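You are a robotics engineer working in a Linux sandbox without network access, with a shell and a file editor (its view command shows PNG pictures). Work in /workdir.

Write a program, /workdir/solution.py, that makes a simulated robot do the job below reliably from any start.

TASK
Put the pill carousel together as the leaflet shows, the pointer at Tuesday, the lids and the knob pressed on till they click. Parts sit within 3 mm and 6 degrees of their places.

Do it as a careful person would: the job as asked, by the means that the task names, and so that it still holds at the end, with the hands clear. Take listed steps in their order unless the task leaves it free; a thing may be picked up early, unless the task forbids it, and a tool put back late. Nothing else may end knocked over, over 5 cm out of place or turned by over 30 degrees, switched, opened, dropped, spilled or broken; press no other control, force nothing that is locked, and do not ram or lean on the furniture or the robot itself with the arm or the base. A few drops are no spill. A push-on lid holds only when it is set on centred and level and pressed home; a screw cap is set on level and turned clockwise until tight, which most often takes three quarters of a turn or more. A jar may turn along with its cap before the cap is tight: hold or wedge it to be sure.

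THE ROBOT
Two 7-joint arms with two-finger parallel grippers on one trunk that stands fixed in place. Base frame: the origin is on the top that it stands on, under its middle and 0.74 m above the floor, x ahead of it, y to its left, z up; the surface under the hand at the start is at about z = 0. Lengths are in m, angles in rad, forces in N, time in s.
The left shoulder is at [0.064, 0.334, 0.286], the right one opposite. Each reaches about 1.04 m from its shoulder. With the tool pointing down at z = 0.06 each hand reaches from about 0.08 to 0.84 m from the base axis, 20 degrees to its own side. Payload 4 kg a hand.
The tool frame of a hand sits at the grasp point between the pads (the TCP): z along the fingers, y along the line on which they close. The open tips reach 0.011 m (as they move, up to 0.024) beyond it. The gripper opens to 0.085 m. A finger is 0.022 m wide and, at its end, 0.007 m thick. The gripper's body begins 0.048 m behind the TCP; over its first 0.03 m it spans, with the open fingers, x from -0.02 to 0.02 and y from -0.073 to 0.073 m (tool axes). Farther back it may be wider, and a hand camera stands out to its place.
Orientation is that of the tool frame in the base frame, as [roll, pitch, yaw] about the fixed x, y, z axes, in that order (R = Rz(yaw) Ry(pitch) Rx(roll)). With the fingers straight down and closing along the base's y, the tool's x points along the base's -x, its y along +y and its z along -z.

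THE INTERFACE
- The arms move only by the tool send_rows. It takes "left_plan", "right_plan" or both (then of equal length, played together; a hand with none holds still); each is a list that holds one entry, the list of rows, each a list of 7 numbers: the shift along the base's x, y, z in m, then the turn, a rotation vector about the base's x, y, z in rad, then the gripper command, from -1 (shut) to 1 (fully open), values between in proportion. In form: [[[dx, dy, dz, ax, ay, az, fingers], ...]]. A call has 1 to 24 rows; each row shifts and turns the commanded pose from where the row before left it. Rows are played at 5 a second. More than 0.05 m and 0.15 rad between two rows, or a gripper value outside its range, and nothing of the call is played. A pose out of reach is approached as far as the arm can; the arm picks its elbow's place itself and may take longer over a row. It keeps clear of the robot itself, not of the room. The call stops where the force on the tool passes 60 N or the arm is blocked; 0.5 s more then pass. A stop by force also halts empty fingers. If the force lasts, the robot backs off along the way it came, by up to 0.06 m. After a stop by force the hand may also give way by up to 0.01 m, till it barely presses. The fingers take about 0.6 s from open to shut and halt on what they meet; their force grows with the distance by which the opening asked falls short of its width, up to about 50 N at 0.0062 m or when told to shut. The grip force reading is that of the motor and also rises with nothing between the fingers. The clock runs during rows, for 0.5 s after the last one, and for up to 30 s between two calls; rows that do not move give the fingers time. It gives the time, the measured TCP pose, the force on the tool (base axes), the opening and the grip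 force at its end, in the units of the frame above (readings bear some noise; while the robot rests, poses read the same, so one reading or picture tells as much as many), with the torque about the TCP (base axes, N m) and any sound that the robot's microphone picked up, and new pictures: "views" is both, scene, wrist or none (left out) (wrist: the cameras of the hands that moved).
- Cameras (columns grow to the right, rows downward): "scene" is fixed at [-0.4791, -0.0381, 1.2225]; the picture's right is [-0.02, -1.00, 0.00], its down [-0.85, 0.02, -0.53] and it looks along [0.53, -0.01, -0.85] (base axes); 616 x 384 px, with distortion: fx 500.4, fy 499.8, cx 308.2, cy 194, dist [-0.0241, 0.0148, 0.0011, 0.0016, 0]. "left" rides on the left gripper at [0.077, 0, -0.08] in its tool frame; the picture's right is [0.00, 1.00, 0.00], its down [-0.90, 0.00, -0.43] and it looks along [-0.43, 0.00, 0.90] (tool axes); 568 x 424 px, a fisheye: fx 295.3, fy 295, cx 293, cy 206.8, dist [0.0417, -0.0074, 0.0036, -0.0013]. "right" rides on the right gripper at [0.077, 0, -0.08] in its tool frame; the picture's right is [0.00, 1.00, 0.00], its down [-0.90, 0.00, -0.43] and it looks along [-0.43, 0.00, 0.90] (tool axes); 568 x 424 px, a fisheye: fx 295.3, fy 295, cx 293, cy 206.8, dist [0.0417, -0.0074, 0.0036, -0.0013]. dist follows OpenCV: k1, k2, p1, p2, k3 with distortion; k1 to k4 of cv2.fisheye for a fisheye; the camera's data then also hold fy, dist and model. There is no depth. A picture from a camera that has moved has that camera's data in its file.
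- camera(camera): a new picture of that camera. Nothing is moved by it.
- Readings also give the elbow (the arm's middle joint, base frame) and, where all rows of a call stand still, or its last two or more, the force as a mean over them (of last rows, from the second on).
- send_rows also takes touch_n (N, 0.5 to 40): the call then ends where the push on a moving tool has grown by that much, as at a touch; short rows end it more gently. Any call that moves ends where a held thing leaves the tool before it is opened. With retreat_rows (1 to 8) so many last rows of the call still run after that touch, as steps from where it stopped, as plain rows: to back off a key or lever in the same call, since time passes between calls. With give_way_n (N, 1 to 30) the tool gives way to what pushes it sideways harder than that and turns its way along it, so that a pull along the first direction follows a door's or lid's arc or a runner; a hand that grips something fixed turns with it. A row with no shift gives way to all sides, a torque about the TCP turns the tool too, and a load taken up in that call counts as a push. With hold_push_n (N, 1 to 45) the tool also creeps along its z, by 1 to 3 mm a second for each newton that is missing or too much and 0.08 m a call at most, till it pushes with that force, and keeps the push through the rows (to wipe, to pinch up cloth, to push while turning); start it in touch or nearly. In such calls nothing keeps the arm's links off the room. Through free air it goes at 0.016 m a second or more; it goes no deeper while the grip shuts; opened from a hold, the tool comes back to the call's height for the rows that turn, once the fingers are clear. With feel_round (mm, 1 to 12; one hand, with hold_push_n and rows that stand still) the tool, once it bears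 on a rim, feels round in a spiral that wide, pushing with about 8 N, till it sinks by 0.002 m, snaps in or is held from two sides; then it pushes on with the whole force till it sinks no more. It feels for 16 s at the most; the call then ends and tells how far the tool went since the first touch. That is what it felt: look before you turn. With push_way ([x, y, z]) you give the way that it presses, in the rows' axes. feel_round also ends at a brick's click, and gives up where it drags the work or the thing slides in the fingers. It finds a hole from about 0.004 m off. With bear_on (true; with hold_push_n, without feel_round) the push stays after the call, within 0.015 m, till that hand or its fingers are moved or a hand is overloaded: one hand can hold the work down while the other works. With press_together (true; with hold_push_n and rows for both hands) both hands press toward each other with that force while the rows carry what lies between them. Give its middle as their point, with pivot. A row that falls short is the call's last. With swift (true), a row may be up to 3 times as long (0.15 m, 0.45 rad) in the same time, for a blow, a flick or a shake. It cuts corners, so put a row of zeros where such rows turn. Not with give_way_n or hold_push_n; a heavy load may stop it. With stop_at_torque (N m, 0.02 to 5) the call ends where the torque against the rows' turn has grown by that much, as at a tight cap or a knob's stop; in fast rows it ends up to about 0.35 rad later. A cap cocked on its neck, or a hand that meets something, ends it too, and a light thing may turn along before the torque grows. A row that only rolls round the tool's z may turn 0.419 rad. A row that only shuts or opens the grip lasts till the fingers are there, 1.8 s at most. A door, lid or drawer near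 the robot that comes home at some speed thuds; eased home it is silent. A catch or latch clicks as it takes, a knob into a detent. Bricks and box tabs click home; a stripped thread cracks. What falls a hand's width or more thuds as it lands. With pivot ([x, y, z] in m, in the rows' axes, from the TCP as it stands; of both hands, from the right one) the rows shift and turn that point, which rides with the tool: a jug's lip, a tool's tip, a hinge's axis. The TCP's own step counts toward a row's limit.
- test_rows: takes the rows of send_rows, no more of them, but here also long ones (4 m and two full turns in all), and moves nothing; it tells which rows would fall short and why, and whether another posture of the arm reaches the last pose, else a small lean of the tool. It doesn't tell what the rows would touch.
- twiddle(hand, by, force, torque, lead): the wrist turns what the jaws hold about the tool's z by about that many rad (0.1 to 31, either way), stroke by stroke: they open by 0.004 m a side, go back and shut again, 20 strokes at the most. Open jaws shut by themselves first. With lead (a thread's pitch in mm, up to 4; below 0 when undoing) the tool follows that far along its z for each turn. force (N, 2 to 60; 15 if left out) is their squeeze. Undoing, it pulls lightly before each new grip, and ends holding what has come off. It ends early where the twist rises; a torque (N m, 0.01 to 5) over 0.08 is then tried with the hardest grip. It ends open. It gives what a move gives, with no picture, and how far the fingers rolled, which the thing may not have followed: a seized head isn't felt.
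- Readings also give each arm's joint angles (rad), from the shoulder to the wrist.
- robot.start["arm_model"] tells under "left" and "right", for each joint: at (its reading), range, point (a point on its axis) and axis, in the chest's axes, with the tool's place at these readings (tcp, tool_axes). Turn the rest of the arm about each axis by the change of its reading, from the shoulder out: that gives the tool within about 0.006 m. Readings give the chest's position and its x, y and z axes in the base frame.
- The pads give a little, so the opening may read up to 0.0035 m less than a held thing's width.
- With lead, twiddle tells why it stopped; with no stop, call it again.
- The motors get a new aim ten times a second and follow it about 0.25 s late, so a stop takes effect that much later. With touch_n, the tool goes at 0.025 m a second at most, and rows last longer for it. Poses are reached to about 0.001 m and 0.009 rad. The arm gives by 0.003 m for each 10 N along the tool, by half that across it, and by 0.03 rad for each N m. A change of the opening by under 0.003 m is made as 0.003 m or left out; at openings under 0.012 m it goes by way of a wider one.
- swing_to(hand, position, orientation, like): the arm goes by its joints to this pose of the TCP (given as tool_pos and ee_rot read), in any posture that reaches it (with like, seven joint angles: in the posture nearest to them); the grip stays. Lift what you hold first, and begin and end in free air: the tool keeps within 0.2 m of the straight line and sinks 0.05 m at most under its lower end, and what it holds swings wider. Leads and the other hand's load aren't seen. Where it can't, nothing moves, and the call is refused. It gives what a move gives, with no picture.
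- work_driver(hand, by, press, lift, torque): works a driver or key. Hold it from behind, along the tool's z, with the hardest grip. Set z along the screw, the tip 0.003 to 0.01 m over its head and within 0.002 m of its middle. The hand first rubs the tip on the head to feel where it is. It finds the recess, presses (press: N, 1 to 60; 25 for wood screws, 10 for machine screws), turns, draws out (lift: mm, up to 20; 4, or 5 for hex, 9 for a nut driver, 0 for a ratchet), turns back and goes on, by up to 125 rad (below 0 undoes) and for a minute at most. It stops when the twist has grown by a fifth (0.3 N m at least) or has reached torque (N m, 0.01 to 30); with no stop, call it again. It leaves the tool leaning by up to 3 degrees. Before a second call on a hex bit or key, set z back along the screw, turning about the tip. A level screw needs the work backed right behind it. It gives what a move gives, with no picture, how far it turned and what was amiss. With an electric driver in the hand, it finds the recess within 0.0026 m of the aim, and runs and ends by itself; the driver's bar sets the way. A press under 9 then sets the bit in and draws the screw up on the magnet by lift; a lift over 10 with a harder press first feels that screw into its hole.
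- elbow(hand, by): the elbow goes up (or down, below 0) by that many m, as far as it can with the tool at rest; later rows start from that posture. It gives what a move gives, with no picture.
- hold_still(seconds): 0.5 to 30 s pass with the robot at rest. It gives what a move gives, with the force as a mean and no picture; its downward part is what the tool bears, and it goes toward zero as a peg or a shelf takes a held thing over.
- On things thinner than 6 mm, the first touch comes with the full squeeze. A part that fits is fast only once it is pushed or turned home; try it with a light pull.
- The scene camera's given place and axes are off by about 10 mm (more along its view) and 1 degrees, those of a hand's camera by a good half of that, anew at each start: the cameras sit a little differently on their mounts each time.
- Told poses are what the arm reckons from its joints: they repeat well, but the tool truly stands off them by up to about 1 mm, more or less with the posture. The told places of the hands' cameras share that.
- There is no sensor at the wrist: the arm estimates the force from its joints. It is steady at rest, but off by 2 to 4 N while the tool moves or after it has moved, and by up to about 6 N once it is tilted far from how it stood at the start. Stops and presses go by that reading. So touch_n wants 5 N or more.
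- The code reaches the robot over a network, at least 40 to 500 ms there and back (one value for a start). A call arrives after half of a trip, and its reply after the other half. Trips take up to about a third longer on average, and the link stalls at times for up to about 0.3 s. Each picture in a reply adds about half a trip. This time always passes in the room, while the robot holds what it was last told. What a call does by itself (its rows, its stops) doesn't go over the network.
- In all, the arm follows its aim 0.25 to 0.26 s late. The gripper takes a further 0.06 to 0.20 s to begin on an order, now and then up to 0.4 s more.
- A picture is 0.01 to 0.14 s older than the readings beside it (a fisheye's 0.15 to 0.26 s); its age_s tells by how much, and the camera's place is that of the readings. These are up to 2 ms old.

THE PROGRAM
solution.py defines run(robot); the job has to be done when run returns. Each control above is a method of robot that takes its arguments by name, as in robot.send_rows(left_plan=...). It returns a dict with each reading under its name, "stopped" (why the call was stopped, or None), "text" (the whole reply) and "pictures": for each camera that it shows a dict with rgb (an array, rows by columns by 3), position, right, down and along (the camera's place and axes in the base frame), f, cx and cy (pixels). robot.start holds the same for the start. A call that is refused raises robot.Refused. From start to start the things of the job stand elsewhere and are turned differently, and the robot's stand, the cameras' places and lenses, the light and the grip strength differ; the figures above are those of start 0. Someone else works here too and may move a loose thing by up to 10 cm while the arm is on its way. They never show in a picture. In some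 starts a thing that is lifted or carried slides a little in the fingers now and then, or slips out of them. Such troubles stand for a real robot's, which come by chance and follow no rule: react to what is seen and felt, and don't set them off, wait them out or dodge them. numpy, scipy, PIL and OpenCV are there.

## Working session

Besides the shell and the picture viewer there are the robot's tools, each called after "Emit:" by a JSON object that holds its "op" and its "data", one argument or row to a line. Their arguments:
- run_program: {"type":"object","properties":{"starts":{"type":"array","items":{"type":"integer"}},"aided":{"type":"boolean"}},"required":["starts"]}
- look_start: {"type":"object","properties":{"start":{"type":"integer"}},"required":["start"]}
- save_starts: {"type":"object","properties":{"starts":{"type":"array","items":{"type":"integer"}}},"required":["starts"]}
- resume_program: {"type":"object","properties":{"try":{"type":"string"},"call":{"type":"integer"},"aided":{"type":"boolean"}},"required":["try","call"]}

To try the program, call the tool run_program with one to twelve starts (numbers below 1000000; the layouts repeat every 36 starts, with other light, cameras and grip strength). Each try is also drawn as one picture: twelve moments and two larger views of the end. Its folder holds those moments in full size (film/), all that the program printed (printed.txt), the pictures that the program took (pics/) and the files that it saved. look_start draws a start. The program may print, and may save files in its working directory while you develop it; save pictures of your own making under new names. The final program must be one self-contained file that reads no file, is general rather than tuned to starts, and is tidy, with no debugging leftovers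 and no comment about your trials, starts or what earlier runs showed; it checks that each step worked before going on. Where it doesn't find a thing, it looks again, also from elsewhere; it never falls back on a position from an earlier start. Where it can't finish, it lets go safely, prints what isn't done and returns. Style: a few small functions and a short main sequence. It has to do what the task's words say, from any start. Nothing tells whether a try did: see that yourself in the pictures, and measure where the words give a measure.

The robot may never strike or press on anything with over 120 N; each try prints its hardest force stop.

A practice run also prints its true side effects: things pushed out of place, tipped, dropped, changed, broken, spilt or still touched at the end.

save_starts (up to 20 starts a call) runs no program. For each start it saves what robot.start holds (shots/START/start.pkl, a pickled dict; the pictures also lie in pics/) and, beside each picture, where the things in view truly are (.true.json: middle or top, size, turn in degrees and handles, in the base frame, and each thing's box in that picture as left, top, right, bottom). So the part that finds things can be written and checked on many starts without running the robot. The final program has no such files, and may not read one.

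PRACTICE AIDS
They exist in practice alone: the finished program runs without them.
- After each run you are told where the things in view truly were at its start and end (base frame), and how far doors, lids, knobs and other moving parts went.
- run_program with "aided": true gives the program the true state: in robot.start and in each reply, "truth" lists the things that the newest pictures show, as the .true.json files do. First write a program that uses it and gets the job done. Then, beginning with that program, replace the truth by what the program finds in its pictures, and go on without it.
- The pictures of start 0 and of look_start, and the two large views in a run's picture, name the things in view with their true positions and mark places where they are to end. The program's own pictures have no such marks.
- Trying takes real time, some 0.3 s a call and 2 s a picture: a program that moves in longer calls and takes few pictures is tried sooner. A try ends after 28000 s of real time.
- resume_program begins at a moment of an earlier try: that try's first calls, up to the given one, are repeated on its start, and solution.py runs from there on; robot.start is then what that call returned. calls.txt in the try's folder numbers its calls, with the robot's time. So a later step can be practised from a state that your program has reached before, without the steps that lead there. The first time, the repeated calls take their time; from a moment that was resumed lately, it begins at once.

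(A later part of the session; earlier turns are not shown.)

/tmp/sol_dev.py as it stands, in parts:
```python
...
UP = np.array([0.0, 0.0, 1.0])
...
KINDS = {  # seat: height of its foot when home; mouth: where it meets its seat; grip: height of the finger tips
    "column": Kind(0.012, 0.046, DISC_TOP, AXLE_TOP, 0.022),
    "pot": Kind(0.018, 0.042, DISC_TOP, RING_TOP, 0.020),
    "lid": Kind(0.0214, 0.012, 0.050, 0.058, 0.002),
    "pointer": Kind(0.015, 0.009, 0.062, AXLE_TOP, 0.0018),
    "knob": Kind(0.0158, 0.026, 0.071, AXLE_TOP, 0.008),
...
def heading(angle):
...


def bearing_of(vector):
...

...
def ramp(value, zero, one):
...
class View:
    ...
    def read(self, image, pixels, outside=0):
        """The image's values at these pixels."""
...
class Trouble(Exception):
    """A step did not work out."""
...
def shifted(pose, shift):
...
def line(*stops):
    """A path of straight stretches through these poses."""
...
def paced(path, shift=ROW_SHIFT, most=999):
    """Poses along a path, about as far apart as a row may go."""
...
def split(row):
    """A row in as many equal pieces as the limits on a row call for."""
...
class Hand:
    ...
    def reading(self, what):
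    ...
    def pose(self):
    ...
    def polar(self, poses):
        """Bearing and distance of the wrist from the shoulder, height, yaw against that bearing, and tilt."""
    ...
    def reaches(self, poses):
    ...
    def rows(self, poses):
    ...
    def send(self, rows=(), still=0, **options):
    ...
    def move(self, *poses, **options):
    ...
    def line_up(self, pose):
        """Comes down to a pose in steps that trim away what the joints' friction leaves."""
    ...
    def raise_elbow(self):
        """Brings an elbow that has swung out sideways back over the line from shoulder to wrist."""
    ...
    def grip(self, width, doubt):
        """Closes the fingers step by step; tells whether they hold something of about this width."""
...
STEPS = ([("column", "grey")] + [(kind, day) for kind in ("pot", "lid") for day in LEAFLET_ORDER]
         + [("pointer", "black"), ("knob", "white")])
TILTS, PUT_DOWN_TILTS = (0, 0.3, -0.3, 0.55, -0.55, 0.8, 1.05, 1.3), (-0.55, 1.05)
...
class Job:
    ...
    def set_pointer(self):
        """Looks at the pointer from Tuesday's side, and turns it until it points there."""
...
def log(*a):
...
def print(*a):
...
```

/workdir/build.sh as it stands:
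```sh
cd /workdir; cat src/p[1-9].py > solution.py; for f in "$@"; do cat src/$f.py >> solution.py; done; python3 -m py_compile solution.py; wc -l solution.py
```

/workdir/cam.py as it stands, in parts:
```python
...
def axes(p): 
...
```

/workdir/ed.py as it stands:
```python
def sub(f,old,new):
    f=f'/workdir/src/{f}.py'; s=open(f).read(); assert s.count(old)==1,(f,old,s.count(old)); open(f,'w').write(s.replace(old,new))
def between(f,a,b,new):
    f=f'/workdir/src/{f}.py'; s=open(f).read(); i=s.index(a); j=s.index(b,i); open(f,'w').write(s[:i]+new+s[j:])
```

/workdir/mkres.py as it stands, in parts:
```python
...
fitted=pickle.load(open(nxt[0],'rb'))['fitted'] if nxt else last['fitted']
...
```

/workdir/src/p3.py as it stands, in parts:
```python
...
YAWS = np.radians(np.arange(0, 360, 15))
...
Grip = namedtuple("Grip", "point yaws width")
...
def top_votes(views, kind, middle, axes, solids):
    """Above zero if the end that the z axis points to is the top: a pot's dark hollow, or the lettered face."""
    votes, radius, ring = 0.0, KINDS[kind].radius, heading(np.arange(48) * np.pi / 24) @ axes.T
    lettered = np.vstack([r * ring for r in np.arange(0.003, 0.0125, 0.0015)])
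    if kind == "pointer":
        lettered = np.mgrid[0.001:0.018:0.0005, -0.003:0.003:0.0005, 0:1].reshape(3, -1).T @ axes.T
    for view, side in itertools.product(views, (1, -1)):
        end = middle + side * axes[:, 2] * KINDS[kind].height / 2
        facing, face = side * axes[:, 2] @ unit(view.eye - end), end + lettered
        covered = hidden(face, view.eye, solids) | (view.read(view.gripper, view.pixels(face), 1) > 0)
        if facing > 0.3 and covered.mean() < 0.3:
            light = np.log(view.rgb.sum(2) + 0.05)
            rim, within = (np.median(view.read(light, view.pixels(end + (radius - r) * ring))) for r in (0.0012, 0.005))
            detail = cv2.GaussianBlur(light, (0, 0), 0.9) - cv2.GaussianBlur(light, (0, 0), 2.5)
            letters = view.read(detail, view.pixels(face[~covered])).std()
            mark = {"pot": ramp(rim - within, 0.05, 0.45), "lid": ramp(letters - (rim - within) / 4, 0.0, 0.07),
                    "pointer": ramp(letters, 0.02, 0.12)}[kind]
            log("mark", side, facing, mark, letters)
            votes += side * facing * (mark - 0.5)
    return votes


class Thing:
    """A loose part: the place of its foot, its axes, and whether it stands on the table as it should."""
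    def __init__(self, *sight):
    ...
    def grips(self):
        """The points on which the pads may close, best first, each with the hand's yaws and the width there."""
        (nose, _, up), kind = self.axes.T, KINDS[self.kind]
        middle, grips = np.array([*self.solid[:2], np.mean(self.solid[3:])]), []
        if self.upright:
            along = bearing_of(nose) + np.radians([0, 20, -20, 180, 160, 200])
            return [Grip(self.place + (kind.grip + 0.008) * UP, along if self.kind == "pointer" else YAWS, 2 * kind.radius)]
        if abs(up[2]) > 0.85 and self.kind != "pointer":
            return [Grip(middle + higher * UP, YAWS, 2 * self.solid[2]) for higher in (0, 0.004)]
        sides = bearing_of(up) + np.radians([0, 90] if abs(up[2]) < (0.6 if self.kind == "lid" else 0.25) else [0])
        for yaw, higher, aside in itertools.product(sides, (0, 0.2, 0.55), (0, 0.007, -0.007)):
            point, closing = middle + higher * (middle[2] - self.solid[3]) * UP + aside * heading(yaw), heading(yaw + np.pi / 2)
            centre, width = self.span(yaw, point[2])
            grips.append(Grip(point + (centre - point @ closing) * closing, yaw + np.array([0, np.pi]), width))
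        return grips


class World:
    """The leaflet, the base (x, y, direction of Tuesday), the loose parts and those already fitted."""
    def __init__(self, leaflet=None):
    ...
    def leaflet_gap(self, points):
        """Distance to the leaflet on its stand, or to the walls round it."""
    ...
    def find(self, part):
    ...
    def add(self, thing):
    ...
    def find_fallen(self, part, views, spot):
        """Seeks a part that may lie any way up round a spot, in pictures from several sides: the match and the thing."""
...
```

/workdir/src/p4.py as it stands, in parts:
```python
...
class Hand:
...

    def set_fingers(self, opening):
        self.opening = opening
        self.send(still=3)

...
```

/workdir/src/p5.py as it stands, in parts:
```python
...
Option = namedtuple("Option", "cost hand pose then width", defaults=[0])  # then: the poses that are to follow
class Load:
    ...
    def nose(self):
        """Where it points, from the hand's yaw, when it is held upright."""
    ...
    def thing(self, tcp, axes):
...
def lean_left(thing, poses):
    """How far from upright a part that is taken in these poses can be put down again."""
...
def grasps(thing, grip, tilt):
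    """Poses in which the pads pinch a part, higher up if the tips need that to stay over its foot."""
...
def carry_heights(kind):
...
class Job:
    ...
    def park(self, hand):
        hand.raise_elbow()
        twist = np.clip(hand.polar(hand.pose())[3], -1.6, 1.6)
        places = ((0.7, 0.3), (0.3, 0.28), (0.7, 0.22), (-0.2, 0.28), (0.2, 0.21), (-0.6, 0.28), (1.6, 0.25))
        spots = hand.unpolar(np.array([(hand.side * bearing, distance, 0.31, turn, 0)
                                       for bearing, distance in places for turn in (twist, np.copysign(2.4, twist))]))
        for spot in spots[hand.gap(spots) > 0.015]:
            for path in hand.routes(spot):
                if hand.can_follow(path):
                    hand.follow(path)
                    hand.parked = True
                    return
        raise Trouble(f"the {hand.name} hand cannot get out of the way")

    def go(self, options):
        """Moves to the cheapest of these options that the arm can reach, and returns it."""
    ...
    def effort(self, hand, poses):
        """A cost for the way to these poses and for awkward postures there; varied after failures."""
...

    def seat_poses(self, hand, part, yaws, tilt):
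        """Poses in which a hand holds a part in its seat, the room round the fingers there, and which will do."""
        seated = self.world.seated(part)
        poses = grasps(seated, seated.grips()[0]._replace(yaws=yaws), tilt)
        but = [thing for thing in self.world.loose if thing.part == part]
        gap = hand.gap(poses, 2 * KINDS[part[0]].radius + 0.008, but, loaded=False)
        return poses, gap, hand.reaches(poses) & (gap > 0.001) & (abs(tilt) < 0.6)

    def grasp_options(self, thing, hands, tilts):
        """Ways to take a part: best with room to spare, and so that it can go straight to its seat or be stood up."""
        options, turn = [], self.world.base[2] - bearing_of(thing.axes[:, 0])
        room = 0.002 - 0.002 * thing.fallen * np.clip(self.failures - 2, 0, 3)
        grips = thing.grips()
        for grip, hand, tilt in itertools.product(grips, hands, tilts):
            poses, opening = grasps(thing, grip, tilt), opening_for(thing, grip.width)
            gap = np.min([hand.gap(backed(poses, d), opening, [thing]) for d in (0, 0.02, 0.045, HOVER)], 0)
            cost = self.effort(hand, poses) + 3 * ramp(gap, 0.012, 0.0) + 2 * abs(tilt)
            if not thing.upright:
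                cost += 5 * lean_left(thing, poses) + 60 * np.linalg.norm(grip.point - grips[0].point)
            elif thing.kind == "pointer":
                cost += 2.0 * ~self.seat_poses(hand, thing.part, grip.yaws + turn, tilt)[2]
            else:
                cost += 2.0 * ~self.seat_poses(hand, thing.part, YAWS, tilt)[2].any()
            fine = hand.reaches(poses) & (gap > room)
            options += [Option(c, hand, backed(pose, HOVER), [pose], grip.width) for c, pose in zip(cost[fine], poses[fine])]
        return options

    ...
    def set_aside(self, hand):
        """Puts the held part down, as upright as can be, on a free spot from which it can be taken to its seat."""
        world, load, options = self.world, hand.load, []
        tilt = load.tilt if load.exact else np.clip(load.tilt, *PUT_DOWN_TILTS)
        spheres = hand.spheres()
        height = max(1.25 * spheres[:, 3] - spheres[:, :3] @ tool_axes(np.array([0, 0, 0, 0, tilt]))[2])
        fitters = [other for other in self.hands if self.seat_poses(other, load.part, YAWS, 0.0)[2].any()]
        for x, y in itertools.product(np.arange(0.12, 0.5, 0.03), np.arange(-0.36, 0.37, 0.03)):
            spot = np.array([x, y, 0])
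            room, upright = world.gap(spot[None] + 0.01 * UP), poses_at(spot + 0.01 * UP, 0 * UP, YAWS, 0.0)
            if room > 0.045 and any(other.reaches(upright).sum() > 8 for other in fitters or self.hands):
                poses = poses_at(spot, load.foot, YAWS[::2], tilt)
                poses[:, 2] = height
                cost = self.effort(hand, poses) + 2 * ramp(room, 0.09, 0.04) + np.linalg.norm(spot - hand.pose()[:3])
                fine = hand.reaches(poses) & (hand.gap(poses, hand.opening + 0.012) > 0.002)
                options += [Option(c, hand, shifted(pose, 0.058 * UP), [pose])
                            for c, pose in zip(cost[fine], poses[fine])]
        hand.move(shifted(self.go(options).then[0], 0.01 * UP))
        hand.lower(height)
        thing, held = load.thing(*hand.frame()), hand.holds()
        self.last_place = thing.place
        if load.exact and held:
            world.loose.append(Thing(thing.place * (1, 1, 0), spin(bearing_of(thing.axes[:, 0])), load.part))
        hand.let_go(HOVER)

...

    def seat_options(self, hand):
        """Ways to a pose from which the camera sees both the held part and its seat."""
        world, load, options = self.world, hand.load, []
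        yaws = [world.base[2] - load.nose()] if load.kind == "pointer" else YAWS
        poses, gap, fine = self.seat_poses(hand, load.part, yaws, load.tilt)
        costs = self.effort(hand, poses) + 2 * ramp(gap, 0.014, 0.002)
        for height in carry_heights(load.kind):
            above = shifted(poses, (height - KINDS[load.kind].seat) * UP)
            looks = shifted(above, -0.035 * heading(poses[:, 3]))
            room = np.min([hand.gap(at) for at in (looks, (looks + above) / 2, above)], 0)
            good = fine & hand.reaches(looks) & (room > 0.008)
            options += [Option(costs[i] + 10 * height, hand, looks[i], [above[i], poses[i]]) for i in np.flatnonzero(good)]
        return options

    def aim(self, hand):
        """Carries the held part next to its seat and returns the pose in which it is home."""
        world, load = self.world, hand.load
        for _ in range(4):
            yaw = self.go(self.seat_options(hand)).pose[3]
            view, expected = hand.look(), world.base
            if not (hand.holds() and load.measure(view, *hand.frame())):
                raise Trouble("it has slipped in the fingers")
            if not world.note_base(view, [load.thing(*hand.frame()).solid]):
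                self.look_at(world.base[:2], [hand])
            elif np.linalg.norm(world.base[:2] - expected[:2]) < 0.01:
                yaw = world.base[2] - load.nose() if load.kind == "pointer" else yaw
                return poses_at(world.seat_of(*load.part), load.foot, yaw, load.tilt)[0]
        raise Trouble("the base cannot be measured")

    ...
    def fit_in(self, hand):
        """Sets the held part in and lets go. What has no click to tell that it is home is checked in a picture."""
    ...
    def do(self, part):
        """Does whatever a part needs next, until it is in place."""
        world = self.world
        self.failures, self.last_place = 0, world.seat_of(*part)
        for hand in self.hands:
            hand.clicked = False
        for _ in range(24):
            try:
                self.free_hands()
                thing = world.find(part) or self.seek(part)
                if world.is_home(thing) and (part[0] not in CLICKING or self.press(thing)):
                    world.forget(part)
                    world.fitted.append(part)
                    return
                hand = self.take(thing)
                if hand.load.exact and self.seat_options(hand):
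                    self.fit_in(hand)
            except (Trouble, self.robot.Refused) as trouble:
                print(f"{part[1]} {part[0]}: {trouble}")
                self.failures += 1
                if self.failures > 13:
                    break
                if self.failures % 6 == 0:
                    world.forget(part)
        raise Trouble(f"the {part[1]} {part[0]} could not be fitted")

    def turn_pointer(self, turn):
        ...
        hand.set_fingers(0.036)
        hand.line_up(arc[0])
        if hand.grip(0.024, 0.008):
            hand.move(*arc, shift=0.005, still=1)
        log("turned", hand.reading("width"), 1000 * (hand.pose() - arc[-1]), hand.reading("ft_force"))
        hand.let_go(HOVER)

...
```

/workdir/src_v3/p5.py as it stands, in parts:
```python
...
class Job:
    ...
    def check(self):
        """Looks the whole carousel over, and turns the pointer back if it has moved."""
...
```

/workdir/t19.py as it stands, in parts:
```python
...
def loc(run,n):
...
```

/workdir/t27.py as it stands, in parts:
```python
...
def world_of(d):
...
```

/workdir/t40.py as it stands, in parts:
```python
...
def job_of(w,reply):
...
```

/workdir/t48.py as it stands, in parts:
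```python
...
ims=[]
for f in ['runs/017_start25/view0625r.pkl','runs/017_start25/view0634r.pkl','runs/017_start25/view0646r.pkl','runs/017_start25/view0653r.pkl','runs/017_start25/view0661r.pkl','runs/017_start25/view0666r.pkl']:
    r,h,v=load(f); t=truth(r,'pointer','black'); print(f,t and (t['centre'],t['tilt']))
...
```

```bash
cd /workdir && python3 - <<'EOF'
from ed import *
sub('p3','ramp(letters, 0.02, 0.12)','ramp(letters, 0.02, 0.08)')
sub('p3','''        if abs(up[2]) > 0.85 and self.kind != "pointer":
''','''        if abs(up[2]) > 0.85 and self.kind == "pointer":
            return [Grip(self.place + up * kind.height / 2, bearing_of(nose) + np.array([0, np.pi]), 2 * kind.radius)]
        if abs(up[2]) > 0.85:
''')
sub('p4','''    def set_fingers(self, opening):''','''    def straighten(self):
        """Raises the elbow, and swings an arm whose shoulder has wound up back to its plain posture, high in the air."""
        self.raise_elbow()
        joints, plain = self.reading("joint angles"), -self.side * self.polar(self.pose())[0]
        if abs(joints[0] - plain) > 2:
            top = shifted(self.pose(), max(0.3 - self.pose()[2], 0) * UP)
            self.send(self.rows(paced(line(self.pose(), top))))
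            self.replies[:] = [self.robot.swing_to(
                hand=self.name, position=self.reading("tool_pos").tolist(), orientation=self.reading("ee_rot").tolist(),
                like=[float(angle) for angle in (plain, 0.2, 0, joints[3], 0, joints[5], joints[6])])]
            log("swing", joints, self.reading("joint angles"), self.reading("elbow"))

    def set_fingers(self, opening):''')
sub('p5','''        hand.raise_elbow()
        twist''','''        hand.straighten()
        twist''')
sub('p5','''            hand.raise_elbow()
            for path''','''            hand.straighten()
            for path''')
between('p5','''    def seat_poses(self''','''    def grasp_options(''','''    def seat_options(self, hand, part, tilt, yaws=YAWS):
        """Ways for a hand that holds a part at this tilt to a pose from which the camera sees both it and its seat."""
        kind, seated, options = KINDS[part[0]], self.world.seated(part), []
        poses = grasps(seated, seated.grips()[0]._replace(yaws=yaws), tilt)
        opening, but = 2 * kind.radius + 0.008, [thing for thing in self.world.loose if thing.part == part]
        gap = hand.gap(poses, opening, but, loaded=False)
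        fine = hand.reaches(poses) & (gap > 0.001) & (abs(tilt) < 0.6)
        costs = self.effort(hand, poses) + 2 * ramp(gap, 0.014, 0.002)
        for height in carry_heights(part[0]) if fine.any() else ():
            above = shifted(poses, (height - kind.seat) * UP)
            looks = shifted(above, -0.035 * heading(poses[:, 3]))
            room = np.min([hand.gap(at, opening, but) for at in (looks, (looks + above) / 2, above)], 0)
            good = fine & hand.reaches(looks) & (room > 0.008)
            options += [Option(costs[i] + 10 * height, hand, looks[i], [above[i], poses[i]]) for i in np.flatnonzero(good)]
        return options

''')
sub('p5','''                cost += 5 * lean_left(thing, poses) + 60 * np.linalg.norm(grip.point - grips[0].point)
            elif thing.kind == "pointer":
                cost += 2.0 * ~self.seat_poses(hand, thing.part, grip.yaws + turn, tilt)[2]
            else:
                cost += 2.0 * ~self.seat_poses(hand, thing.part, YAWS, tilt)[2].any()
''','''                cost += 8 * lean_left(thing, poses) + 60 * np.linalg.norm(grip.point - grips[0].point)
            else:
                at_seat = grip.yaws[:, None] + turn if thing.kind == "pointer" else [YAWS]
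                cost += [0 if self.seat_options(hand, thing.part, tilt, yaws) else 3 for yaws in at_seat]
''')
sub('p5','if self.seat_poses(other, load.part, YAWS, 0.0)[2].any()]','if self.seat_options(other, load.part, 0.0)]')
between('p5','''    def seat_options(self, hand):''','''    def aim(self, hand):''','''    def load_options(self, hand):
        load = hand.load
        return self.seat_options(hand, load.part, load.tilt, [self.world.base[2] - load.nose()] if load.kind == "pointer" else YAWS)

''')
sub('p5','yaw = self.go(self.seat_options(hand)).pose[3]','yaw = self.go(self.load_options(hand)).pose[3]')
sub('p5','''                if hand.load.exact and self.seat_options(hand):
                    self.fit_in(hand)
''','''                if hand.load.exact and self.load_options(hand):
                    self.fit_in(hand)
                elif hand.load.exact:
                    raise Trouble("it has to be put down and taken anew")
''')
sub('p5','''        hand.line_up(arc[0])
''','''        hand.line_up(arc[0])
        hand.move(arc[0], still=1)
''')
EOF
sed -n '/def set_aside/,/def free_hands/p' src/p5.py; cat t40.py | head -30; cat mkres.py
```

```text
    def set_aside(self, hand):
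        """Puts the held part down, as upright as can be, on a free spot from which it can be taken to its seat."""
        world, load, options = self.world, hand.load, []
        tilt = load.tilt if load.exact else np.clip(load.tilt, *PUT_DOWN_TILTS)
        spheres = hand.spheres()
        height = max(1.25 * spheres[:, 3] - spheres[:, :3] @ tool_axes(np.array([0, 0, 0, 0, tilt]))[2])
        fitters = [other for other in self.hands if self.seat_options(other, load.part, 0.0)]
        for x, y in itertools.product(np.arange(0.12, 0.5, 0.03), np.arange(-0.36, 0.37, 0.03)):
            spot = np.array([x, y, 0])
            room, upright = world.gap(spot[None] + 0.01 * UP), poses_at(spot + 0.01 * UP, 0 * UP, YAWS, 0.0)
            if room > 0.045 and any(other.reaches(upright).sum() > 8 for other in fitters or self.hands):
                poses = poses_at(spot, load.foot, YAWS[::2], tilt)
                poses[:, 2] = height
                cost = self.effort(hand, poses) + 2 * ramp(room, 0.09, 0.04) + np.linalg.norm(spot - hand.pose()[:3])
                fine = hand.reaches(poses) & (hand.gap(poses, hand.opening + 0.012) > 0.002)
                options += [Option(c, hand, shifted(pose, 0.058 * UP), [pose])
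                            for c, pose in zip(cost[fine], poses[fine])]
        hand.move(shifted(self.go(options).then[0], 0.01 * UP))
        hand.lower(height)
        thing, held = load.thing(*hand.frame()), hand.holds()
        self.last_place = thing.place
        if load.exact and held:
            world.loose.append(Thing(thing.place * (1, 1, 0), spin(bearing_of(thing.axes[:, 0])), load.part))
        hand.let_go(HOVER)

    def free_hands(self):
exec(open('t27.py').read().split("if __name__=='__main__':\n  for")[0])
def job_of(w,reply):
    job=Job.__new__(Job); job.robot=None; job.replies=[reply]; job.world=w
    job.hands=[Hand(n,None,job.replies,w) for n in SHOULDERS]; job.failures=0; job.dice=np.random.default_rng(0); return job
if __name__=='__main__':
    d,fs=loc('013_start9',571); w=world_of(d); rs=[load(f) for f in fs]; t=w.add(w.find_fallen(d['part'],[x[2] for x in rs],d['spot'])[1])
    job=job_of(w,rs[-1][0]['reply']); print(t.place,t.axes[:,2],w.base,t.solid)
    for job.failures in (0,3,5):
        O=sorted(job.grasp_options(t,job.hands,TILTS),key=lambda o:o.cost); print(len(O),[(round(o.cost,1),o.then[0].round(3).tolist()) for o in O[:3]])
# python3 mkres.py RUN CALL [N steps]  -> src/x.py resumes the job with the world state of the last view before CALL
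import sys,glob,pickle,numpy as np
run,call=sys.argv[1],int(sys.argv[2]); N=int(sys.argv[3]) if len(sys.argv)>3 else 99
fs=[f for f in sorted(glob.glob(f'runs/{run}/view*.pkl')) if int(f[-9:-5])<=call]
R=[pickle.load(open(f,'rb')) for f in fs]; last=R[-1]
nxt=[f for f in sorted(glob.glob(f'runs/{run}/view*.pkl')) if int(f[-9:-5])>call]
fitted=pickle.load(open(nxt[0],'rb'))['fitted'] if nxt else last['fitted']
if len(sys.argv)>4: fitted=eval(sys.argv[4])
H={r['hand']:(r['mount'].tolist(),np.array(r['tint']).tolist()) for r in R}
if 'loose' in last: loose=[(p.tolist(),a.tolist(),q) for p,a,q,_ in last['loose'] if q not in fitted]
else:
    T={}
    for r in R:
        for t in r['reply'].get('truth',[]): T[tuple(t['name'].replace('pill ','').split()[::-1])]=t
    loose=[]
    for q,t in T.items():
        if q[0]=='base' or q in fitted or t['tilt']>3: continue
        y=np.radians(t['yaw']-90); c,s=float(np.cos(y)),float(np.sin(y)); k=.0163*(q[0]=='pointer')
        loose.append(([t['centre'][0]-k*c,t['centre'][1]-k*s,0.],[[c,-s,0],[s,c,0],[0,0,1]],q))
open('src/x.py','w').write(f'''

def _resumed(robot):
    job = Job.__new__(Job); job.robot = robot; job.replies = [robot.start]; job.world = w = World(np.array({last['leaflet'].tolist()}))
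    w.base = np.array({last['base'].tolist()}); w.fitted = {fitted}; job.views = []
    job.hands = [Hand(n, robot, job.replies, w) for n in SHOULDERS]; job.failures = 0; job.dice = np.random.default_rng(0); job.last_place = None
    for h in job.hands: h.mount, h.tint = map(np.array, {H}[h.name]); h.opening = float(h.reading("width"))
    w.loose = [Thing(np.array(p), np.array(a, float), q) for p, a, q in {loose}]
    _S["job"] = job
    try:
        for part in [p for p in STEPS if p not in w.fitted][:{N}]:
            log("=====", *part)
            job.do(part)
        if len(w.fitted) == len(STEPS): job.check()
    except (Trouble, robot.Refused) as trouble:
        print("Stopped", trouble)
    job.finish()
_run = _resumed
''')
print(fitted,len(loose))
```

```bash
cd /workdir && python3 - <<'EOF'
from ed import *
sub('p5','hand.move(shifted(self.go(options).then[0], 0.01 * UP))','hand.move(shifted(self.go(options).then[0], 0.016 * UP))')
s=open('mkres.py').read().replace('''        if len(w.fitted) == len(STEPS): job.check()
''','''            if part[0] in ("pointer", "knob"): job.set_pointer()
''')
open('mkres.py','w').write(s)
EOF
cat > t51.py <<'EOF'
exec(open('t40.py').read().split("if __name__=='__main__':\n    d,fs=loc('013")[0])
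import time
d,fs=loc('017_start25',643); w=world_of(d); rs=[load(f) for f in fs]; m,t=w.find_fallen(d['part'],[x[2] for x in rs],d['spot']); w.add(t)
job=job_of(w,rs[-1][0]['reply']); print(m,t.place,t.axes[:,2],t.axes[:,0])
O=sorted(job.grasp_options(t,job.hands,TILTS),key=lambda o:o.cost); print(len(O),[(round(o.cost,1),o.hand.name,o.then[0].round(3).tolist()) for o in O[:6]])
t=w.add(Thing(t.place*(1,1,0),np.eye(3),t.part)); t0=time.time()
O=sorted(job.grasp_options(t,job.hands,TILTS),key=lambda o:o.cost); print(time.time()-t0,len(O),[(round(o.cost,1),o.hand.name,o.then[0].round(3).tolist()) for o in O[:3]])
# start 24 loop
r=pickle.load(open('runs/017_start24/view0104l.pkl','rb')); w=World(r['leaflet']); w.base=r['base']; w.loose=[Thing(p,a,q) for p,a,q,_ in r['loose']]
job=job_of(w,r['reply']); t=w.find(('column','grey')); job.hands[1].parked=True
t0=time.time();O=sorted(job.grasp_options(t,job.hands,TILTS),key=lambda o:o.cost); print(time.time()-t0,t.place,[(round(o.cost,1),o.hand.name,o.then[0].round(3).tolist()) for o in O[:3]])
for part in STEPS: print(part,[[len(job.seat_options(h,part,tl)) for tl in (0,.3,-.3,.55,-.55)] for h in job.hands]); w.fitted.append(part)
EOF
python3 t51.py; python3 t27.py '01[67]*/locate*' | tail -25
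```

```text
0.646141386474185 [ 0.4205 -0.2563  0.0094] [-0.  0. -1.] [-0.5476 -0.8367 -0.    ]
16 [(np.float64(13.7), 'right', [0.425, -0.25, 0.028, 0.991, -0.55]), (np.float64(14.5), 'right', [0.416, -0.263, 0.028, -2.15, -0.55]), (np.float64(14.5), 'left', [0.425, -0.25, 0.028, 0.991, -0.55]), (np.float64(15.1), 'right', [0.423, -0.253, 0.028, 0.991, -0.3]), (np.float64(15.5), 'right', [0.418, -0.26, 0.028, -2.15, -0.3]), (np.float64(15.9), 'left', [0.423, -0.253, 0.028, 0.991, -0.3])]
0.19273757934570312 30 [(np.float64(0.2), 'right', [0.421, -0.256, 0.025, 0.349, 0.0]), (np.float64(0.2), 'right', [0.421, -0.256, 0.025, 0.0, 0.0]), (np.float64(0.2), 'right', [0.421, -0.256, 0.025, -0.349, 0.0])]
0.12030315399169922 [ 0.3307  0.2396 -0.    ] [(np.float64(0.7), 'right', [0.331, 0.24, 0.046, 5.76, 0.0]), (np.float64(0.8), 'right', [0.331, 0.24, 0.046, 6.021, 0.0]), (np.float64(0.8), 'right', [0.331, 0.24, 0.046, 5.498, 0.0])]
('column', 'grey') [[0, 0, 5, 3, 10], [13, 16, 15, 12, 13]]
('pot', 'green') [[0, 9, 14, 3, 12], [63, 45, 48, 32, 30]]
('pot', 'yellow') [[0, 24, 27, 15, 27], [63, 57, 57, 29, 30]]
('pot', 'orange') [[0, 24, 36, 24, 32], [63, 56, 63, 37, 39]]
('pot', 'red') [[0, 12, 21, 14, 22], [62, 45, 48, 20, 24]]
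('pot', 'pink') [[0, 0, 0, 0, 12], [0, 13, 21, 16, 12]]
('pot', 'purple') [[0, 0, 0, 0, 0], [0, 0, 0, 0, 0]]
('pot', 'blue') [[0, 0, 0, 3, 10], [23, 29, 30, 24, 18]]
('lid', 'green') [[0, 6, 10, 6, 12], [41, 29, 33, 25, 24]]
('lid', 'yellow') [[0, 14, 19, 12, 20], [35, 35, 35, 27, 26]]
('lid', 'orange') [[0, 16, 19, 16, 23], [29, 33, 35, 28, 32]]
('lid', 'red') [[0, 10, 12, 13, 20], [29, 25, 25, 21, 20]]
('lid', 'pink') [[0, 0, 0, 4, 12], [0, 5, 14, 17, 14]]
('lid', 'purple') [[0, 0, 0, 0, 0], [0, 0, 0, 0, 0]]
('lid', 'blue') [[0, 0, 0, 2, 8], [3, 11, 14, 15, 12]]
('pointer', 'black') [[0, 2, 4, 3, 9], [15, 16, 15, 12, 13]]
('knob', 'white') [[0, 2, 5, 3, 9], [14, 16, 15, 12, 13]]
016/10/0201 pot pink [(0.48, 6), (0.47, 174), (0.32, 169)] err [-0. -1. -2.] tilt 0 z 0.000 0 [1.0, 1.0, 1.0, 1.0]
016/10/0213 pot pink [(0.57, 3), (0.57, 177), (0.56, 4)] err [ 1.  0. -1.] tilt 0 z 0.000 0 [1.0, 1.0, 1.0, 1.0]
016/13/0270 lid green [(0.7, 177), (0.7, 3), (0.7, 177)] err [ 0. -1. -1.] tilt 0 z 0.000 0 [1.0, 1.0, 1.0, 1.0]
016/16/0306 lid orange [(0.96, 179), (0.96, 178), (0.96, 2)] err [-1. -1.  0.] tilt 0 z 0.000 0 [1.0, 1.0, 0.7, 1.0]
016/16/0318 lid orange [(0.98, 0), (0.98, 180), (0.97, 1)] err [-1. -0. -0.] tilt 0 z 0.000 0 [1.0, 1.0, 0.9, 0.8]
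016/17/0076 column grey [(0.79, 91), (0.77, 90), (0.77, 90)] err [-0.  0.  0.] tilt 89 z 0.011 90 []
016/17/0092 column grey [(0.86, 90), (0.86, 90), (0.85, 90)] err [-2.  0.  1.] tilt 90 z 0.011 90 []
016/17/0124 column grey [(0.85, 0), (0.85, 180), (0.79, 2)] err [-1.  1.  0.] tilt 0 z 0.000 180 []
016/17/0290 pot blue [(0.7, 177), (0.69, 178), (0.68, 2)] err [-1.  0. -0.] tilt 0 z 0.000 0 [1.0, 1.0, 1.0, 1.0]
016/17/0303 pot blue [(0.78, 178), (0.78, 1), (0.76, 2)] err [-1.  0. -0.] tilt 0 z 0.000 0 [1.0, 1.0, 1.0, 1.0]
017/20/0135 pot orange [(0.5, 8), (0.49, 172), (0.49, 7)] err [ 3.  0. -1.] tilt 0 z 0.016 0 [1.0, 1.0, 1.0, 1.0]
017/20/0360 lid pink [(0.89, 1), (0.89, 179), (0.88, 179)] err [ 0.243 -0.031  0.006] tilt 0 z 0.000 None [1.0, 1.0, 1.0, 1.0]
017/23/0191 pot purple [(0.84, 91), (0.84, 91), (0.84, 89)] err [0. 0. 0.] tilt 89 z 0.018 90 [1.0, 1.0]
017/23/0220 pot purple [(0.68, 4), (0.67, 176), (0.66, 2)] err [ 0. -1. -0.] tilt 0 z 0.000 0 [1.0, 1.0, 1.0, 1.0]
017/23/0287 lid green [(0.89, 1), (0.89, 179), (0.88, 179)] err [ 0. -0. -1.] tilt 0 z 0.000 0 [1.0, 1.0, 1.0, 1.0]
017/25/0082 column grey [(0.94, 0), (0.94, 180), (0.94, 0)] err [ 0. -1.  0.] tilt 0 z 0.000 0 []
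017/25/0643 pointer black [(0.65, 171), (0.6, 168), (0.44, 169)] err [-1. -0. -0.] tilt 180 z 0.009 180 [0.0, 0.4, 0.0, 0.2]
017/26/0091 pot green [(0.58, 5), (0.58, 175), (0.58, 4)] err [ 1.  1. -1.] tilt 0 z 0.028 0 [1.0, 1.0, 1.0, 1.0]
017/26/0178 pot red [(0.59, 1), (0.59, 179), (0.59, 0)] err [ 0. -0. -1.] tilt nan z 0.000 0 [1.0, 1.0, 1.0, 1.0]
017/26/0342 lid orange [(0.96, 1), (0.96, 179), (0.96, 2)] err [-0. -0. -0.] tilt 0 z 0.000 0 [1.0, 0.7, 0.9, 1.0]/workdir/t27.py:14: RuntimeWarning: invalid value encountered in arccos
  print(f[5:-4].replace('_start','/').replace('locate',''),*d['part'],L[1][:3],*(['err',(1000*(M[0][2]-t['centre'])).round(0) if t else M[0][2].round(3),'tilt %.0f'%np.degrees(np.arccos(th.axes[2,2])),'z %.3f'%th.place[2]] if ok else ['NONE']),t and t['tilt'],[round(float(l[3]),1) for l in LOG if l[0]=='mark'])
```

```bash
cd /workdir && python3 - <<'EOF'
from ed import *
sub('p5','''        for height in carry_heights(part[0]) if fine.any() else ():
            above = shifted(poses, (height - kind.seat) * UP)
            looks = shifted(above, -0.035 * heading(poses[:, 3]))
''','''        for height, back in itertools.product(carry_heights(part[0]), (0.035, -0.01) if fine.any() else ()):
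            above = shifted(poses, (height - kind.seat) * UP)
            looks = shifted(above, -back * heading(poses[:, 3]))
''')
sub('p5','''            options += [Option(costs[i] + 10 * height, hand, looks[i], [above[i], poses[i]]) for i in np.flatnonzero(good)]''',
'''            options += [Option(costs[i] + 10 * height + (back < 0), hand, looks[i], [above[i], poses[i]])
                        for i in np.flatnonzero(good)]''')
EOF
cat > t52.py <<'EOF'
exec(open('t40.py').read().split("if __name__=='__main__':\n    d,fs=loc('013")[0])
import json,time
r=pickle.load(open('runs/017_start24/view0104l.pkl','rb'))
def feas(base,leaflet,verbose=False):
    w=World(leaflet); w.base=np.array(base); job=job_of(w,r['reply']); bad=[]
    for part in STEPS:
        if not any(job.seat_options(h,part,tl,*([w.base[2]+np.radians([0,20,-20,180,160,200])] if part[0]=='pointer' else [])) for tl in (0,-.3,.3,-.55,.55) for h in job.hands): bad.append(part)
        w.fitted.append(part)
    return bad
if __name__=='__main__':
  print(feas(r['base'],r['leaflet']))
  rng=np.random.default_rng(0); n=0;N=0
  for s in range(36):
    T=json.load(open(glob.glob(f'shots/{s}/pics/*scene.true.json')[0])); T=T if isinstance(T,list) else T['things']
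    b=[t for t in T if 'base' in t['name']][0]; S=pickle.load(open(f'shots/{s}/start.pkl','rb'))
    job=Job.__new__(Job); Job.__init__(job,type('R',(),dict(start=S))); o=[]
    for k in range(7):
        d=(k>0)*rng.uniform(.05,.1)*heading(rng.uniform(0,6.3))[:2]; xy=np.array(b['centre'][:2])+d
        if min(np.linalg.norm(xy-c) for c in [(0,0),(.06,.33),(.06,-.33)])<.162 or job.world.leaflet_gap(np.r_[xy,0])<.11: continue
        bad=feas([*xy,np.radians(b['yaw']-90)],job.world.leaflet); N+=k>0; n+=bool(bad)
        if bad: o.append((k,xy.round(3).tolist(),[p[1][:3]+p[0][:3] for p in bad]))
    if o: print(s,b['centre'][:2],o)
  print(n,N)
EOF
time python3 t52.py
```

```text
[]
0 195
real	1m22.251s
user	1m19.142s
sys	0m2.181s
```

```bash
cd /workdir && sh build.sh dev exp2
```

```text
1558 solution.py
```

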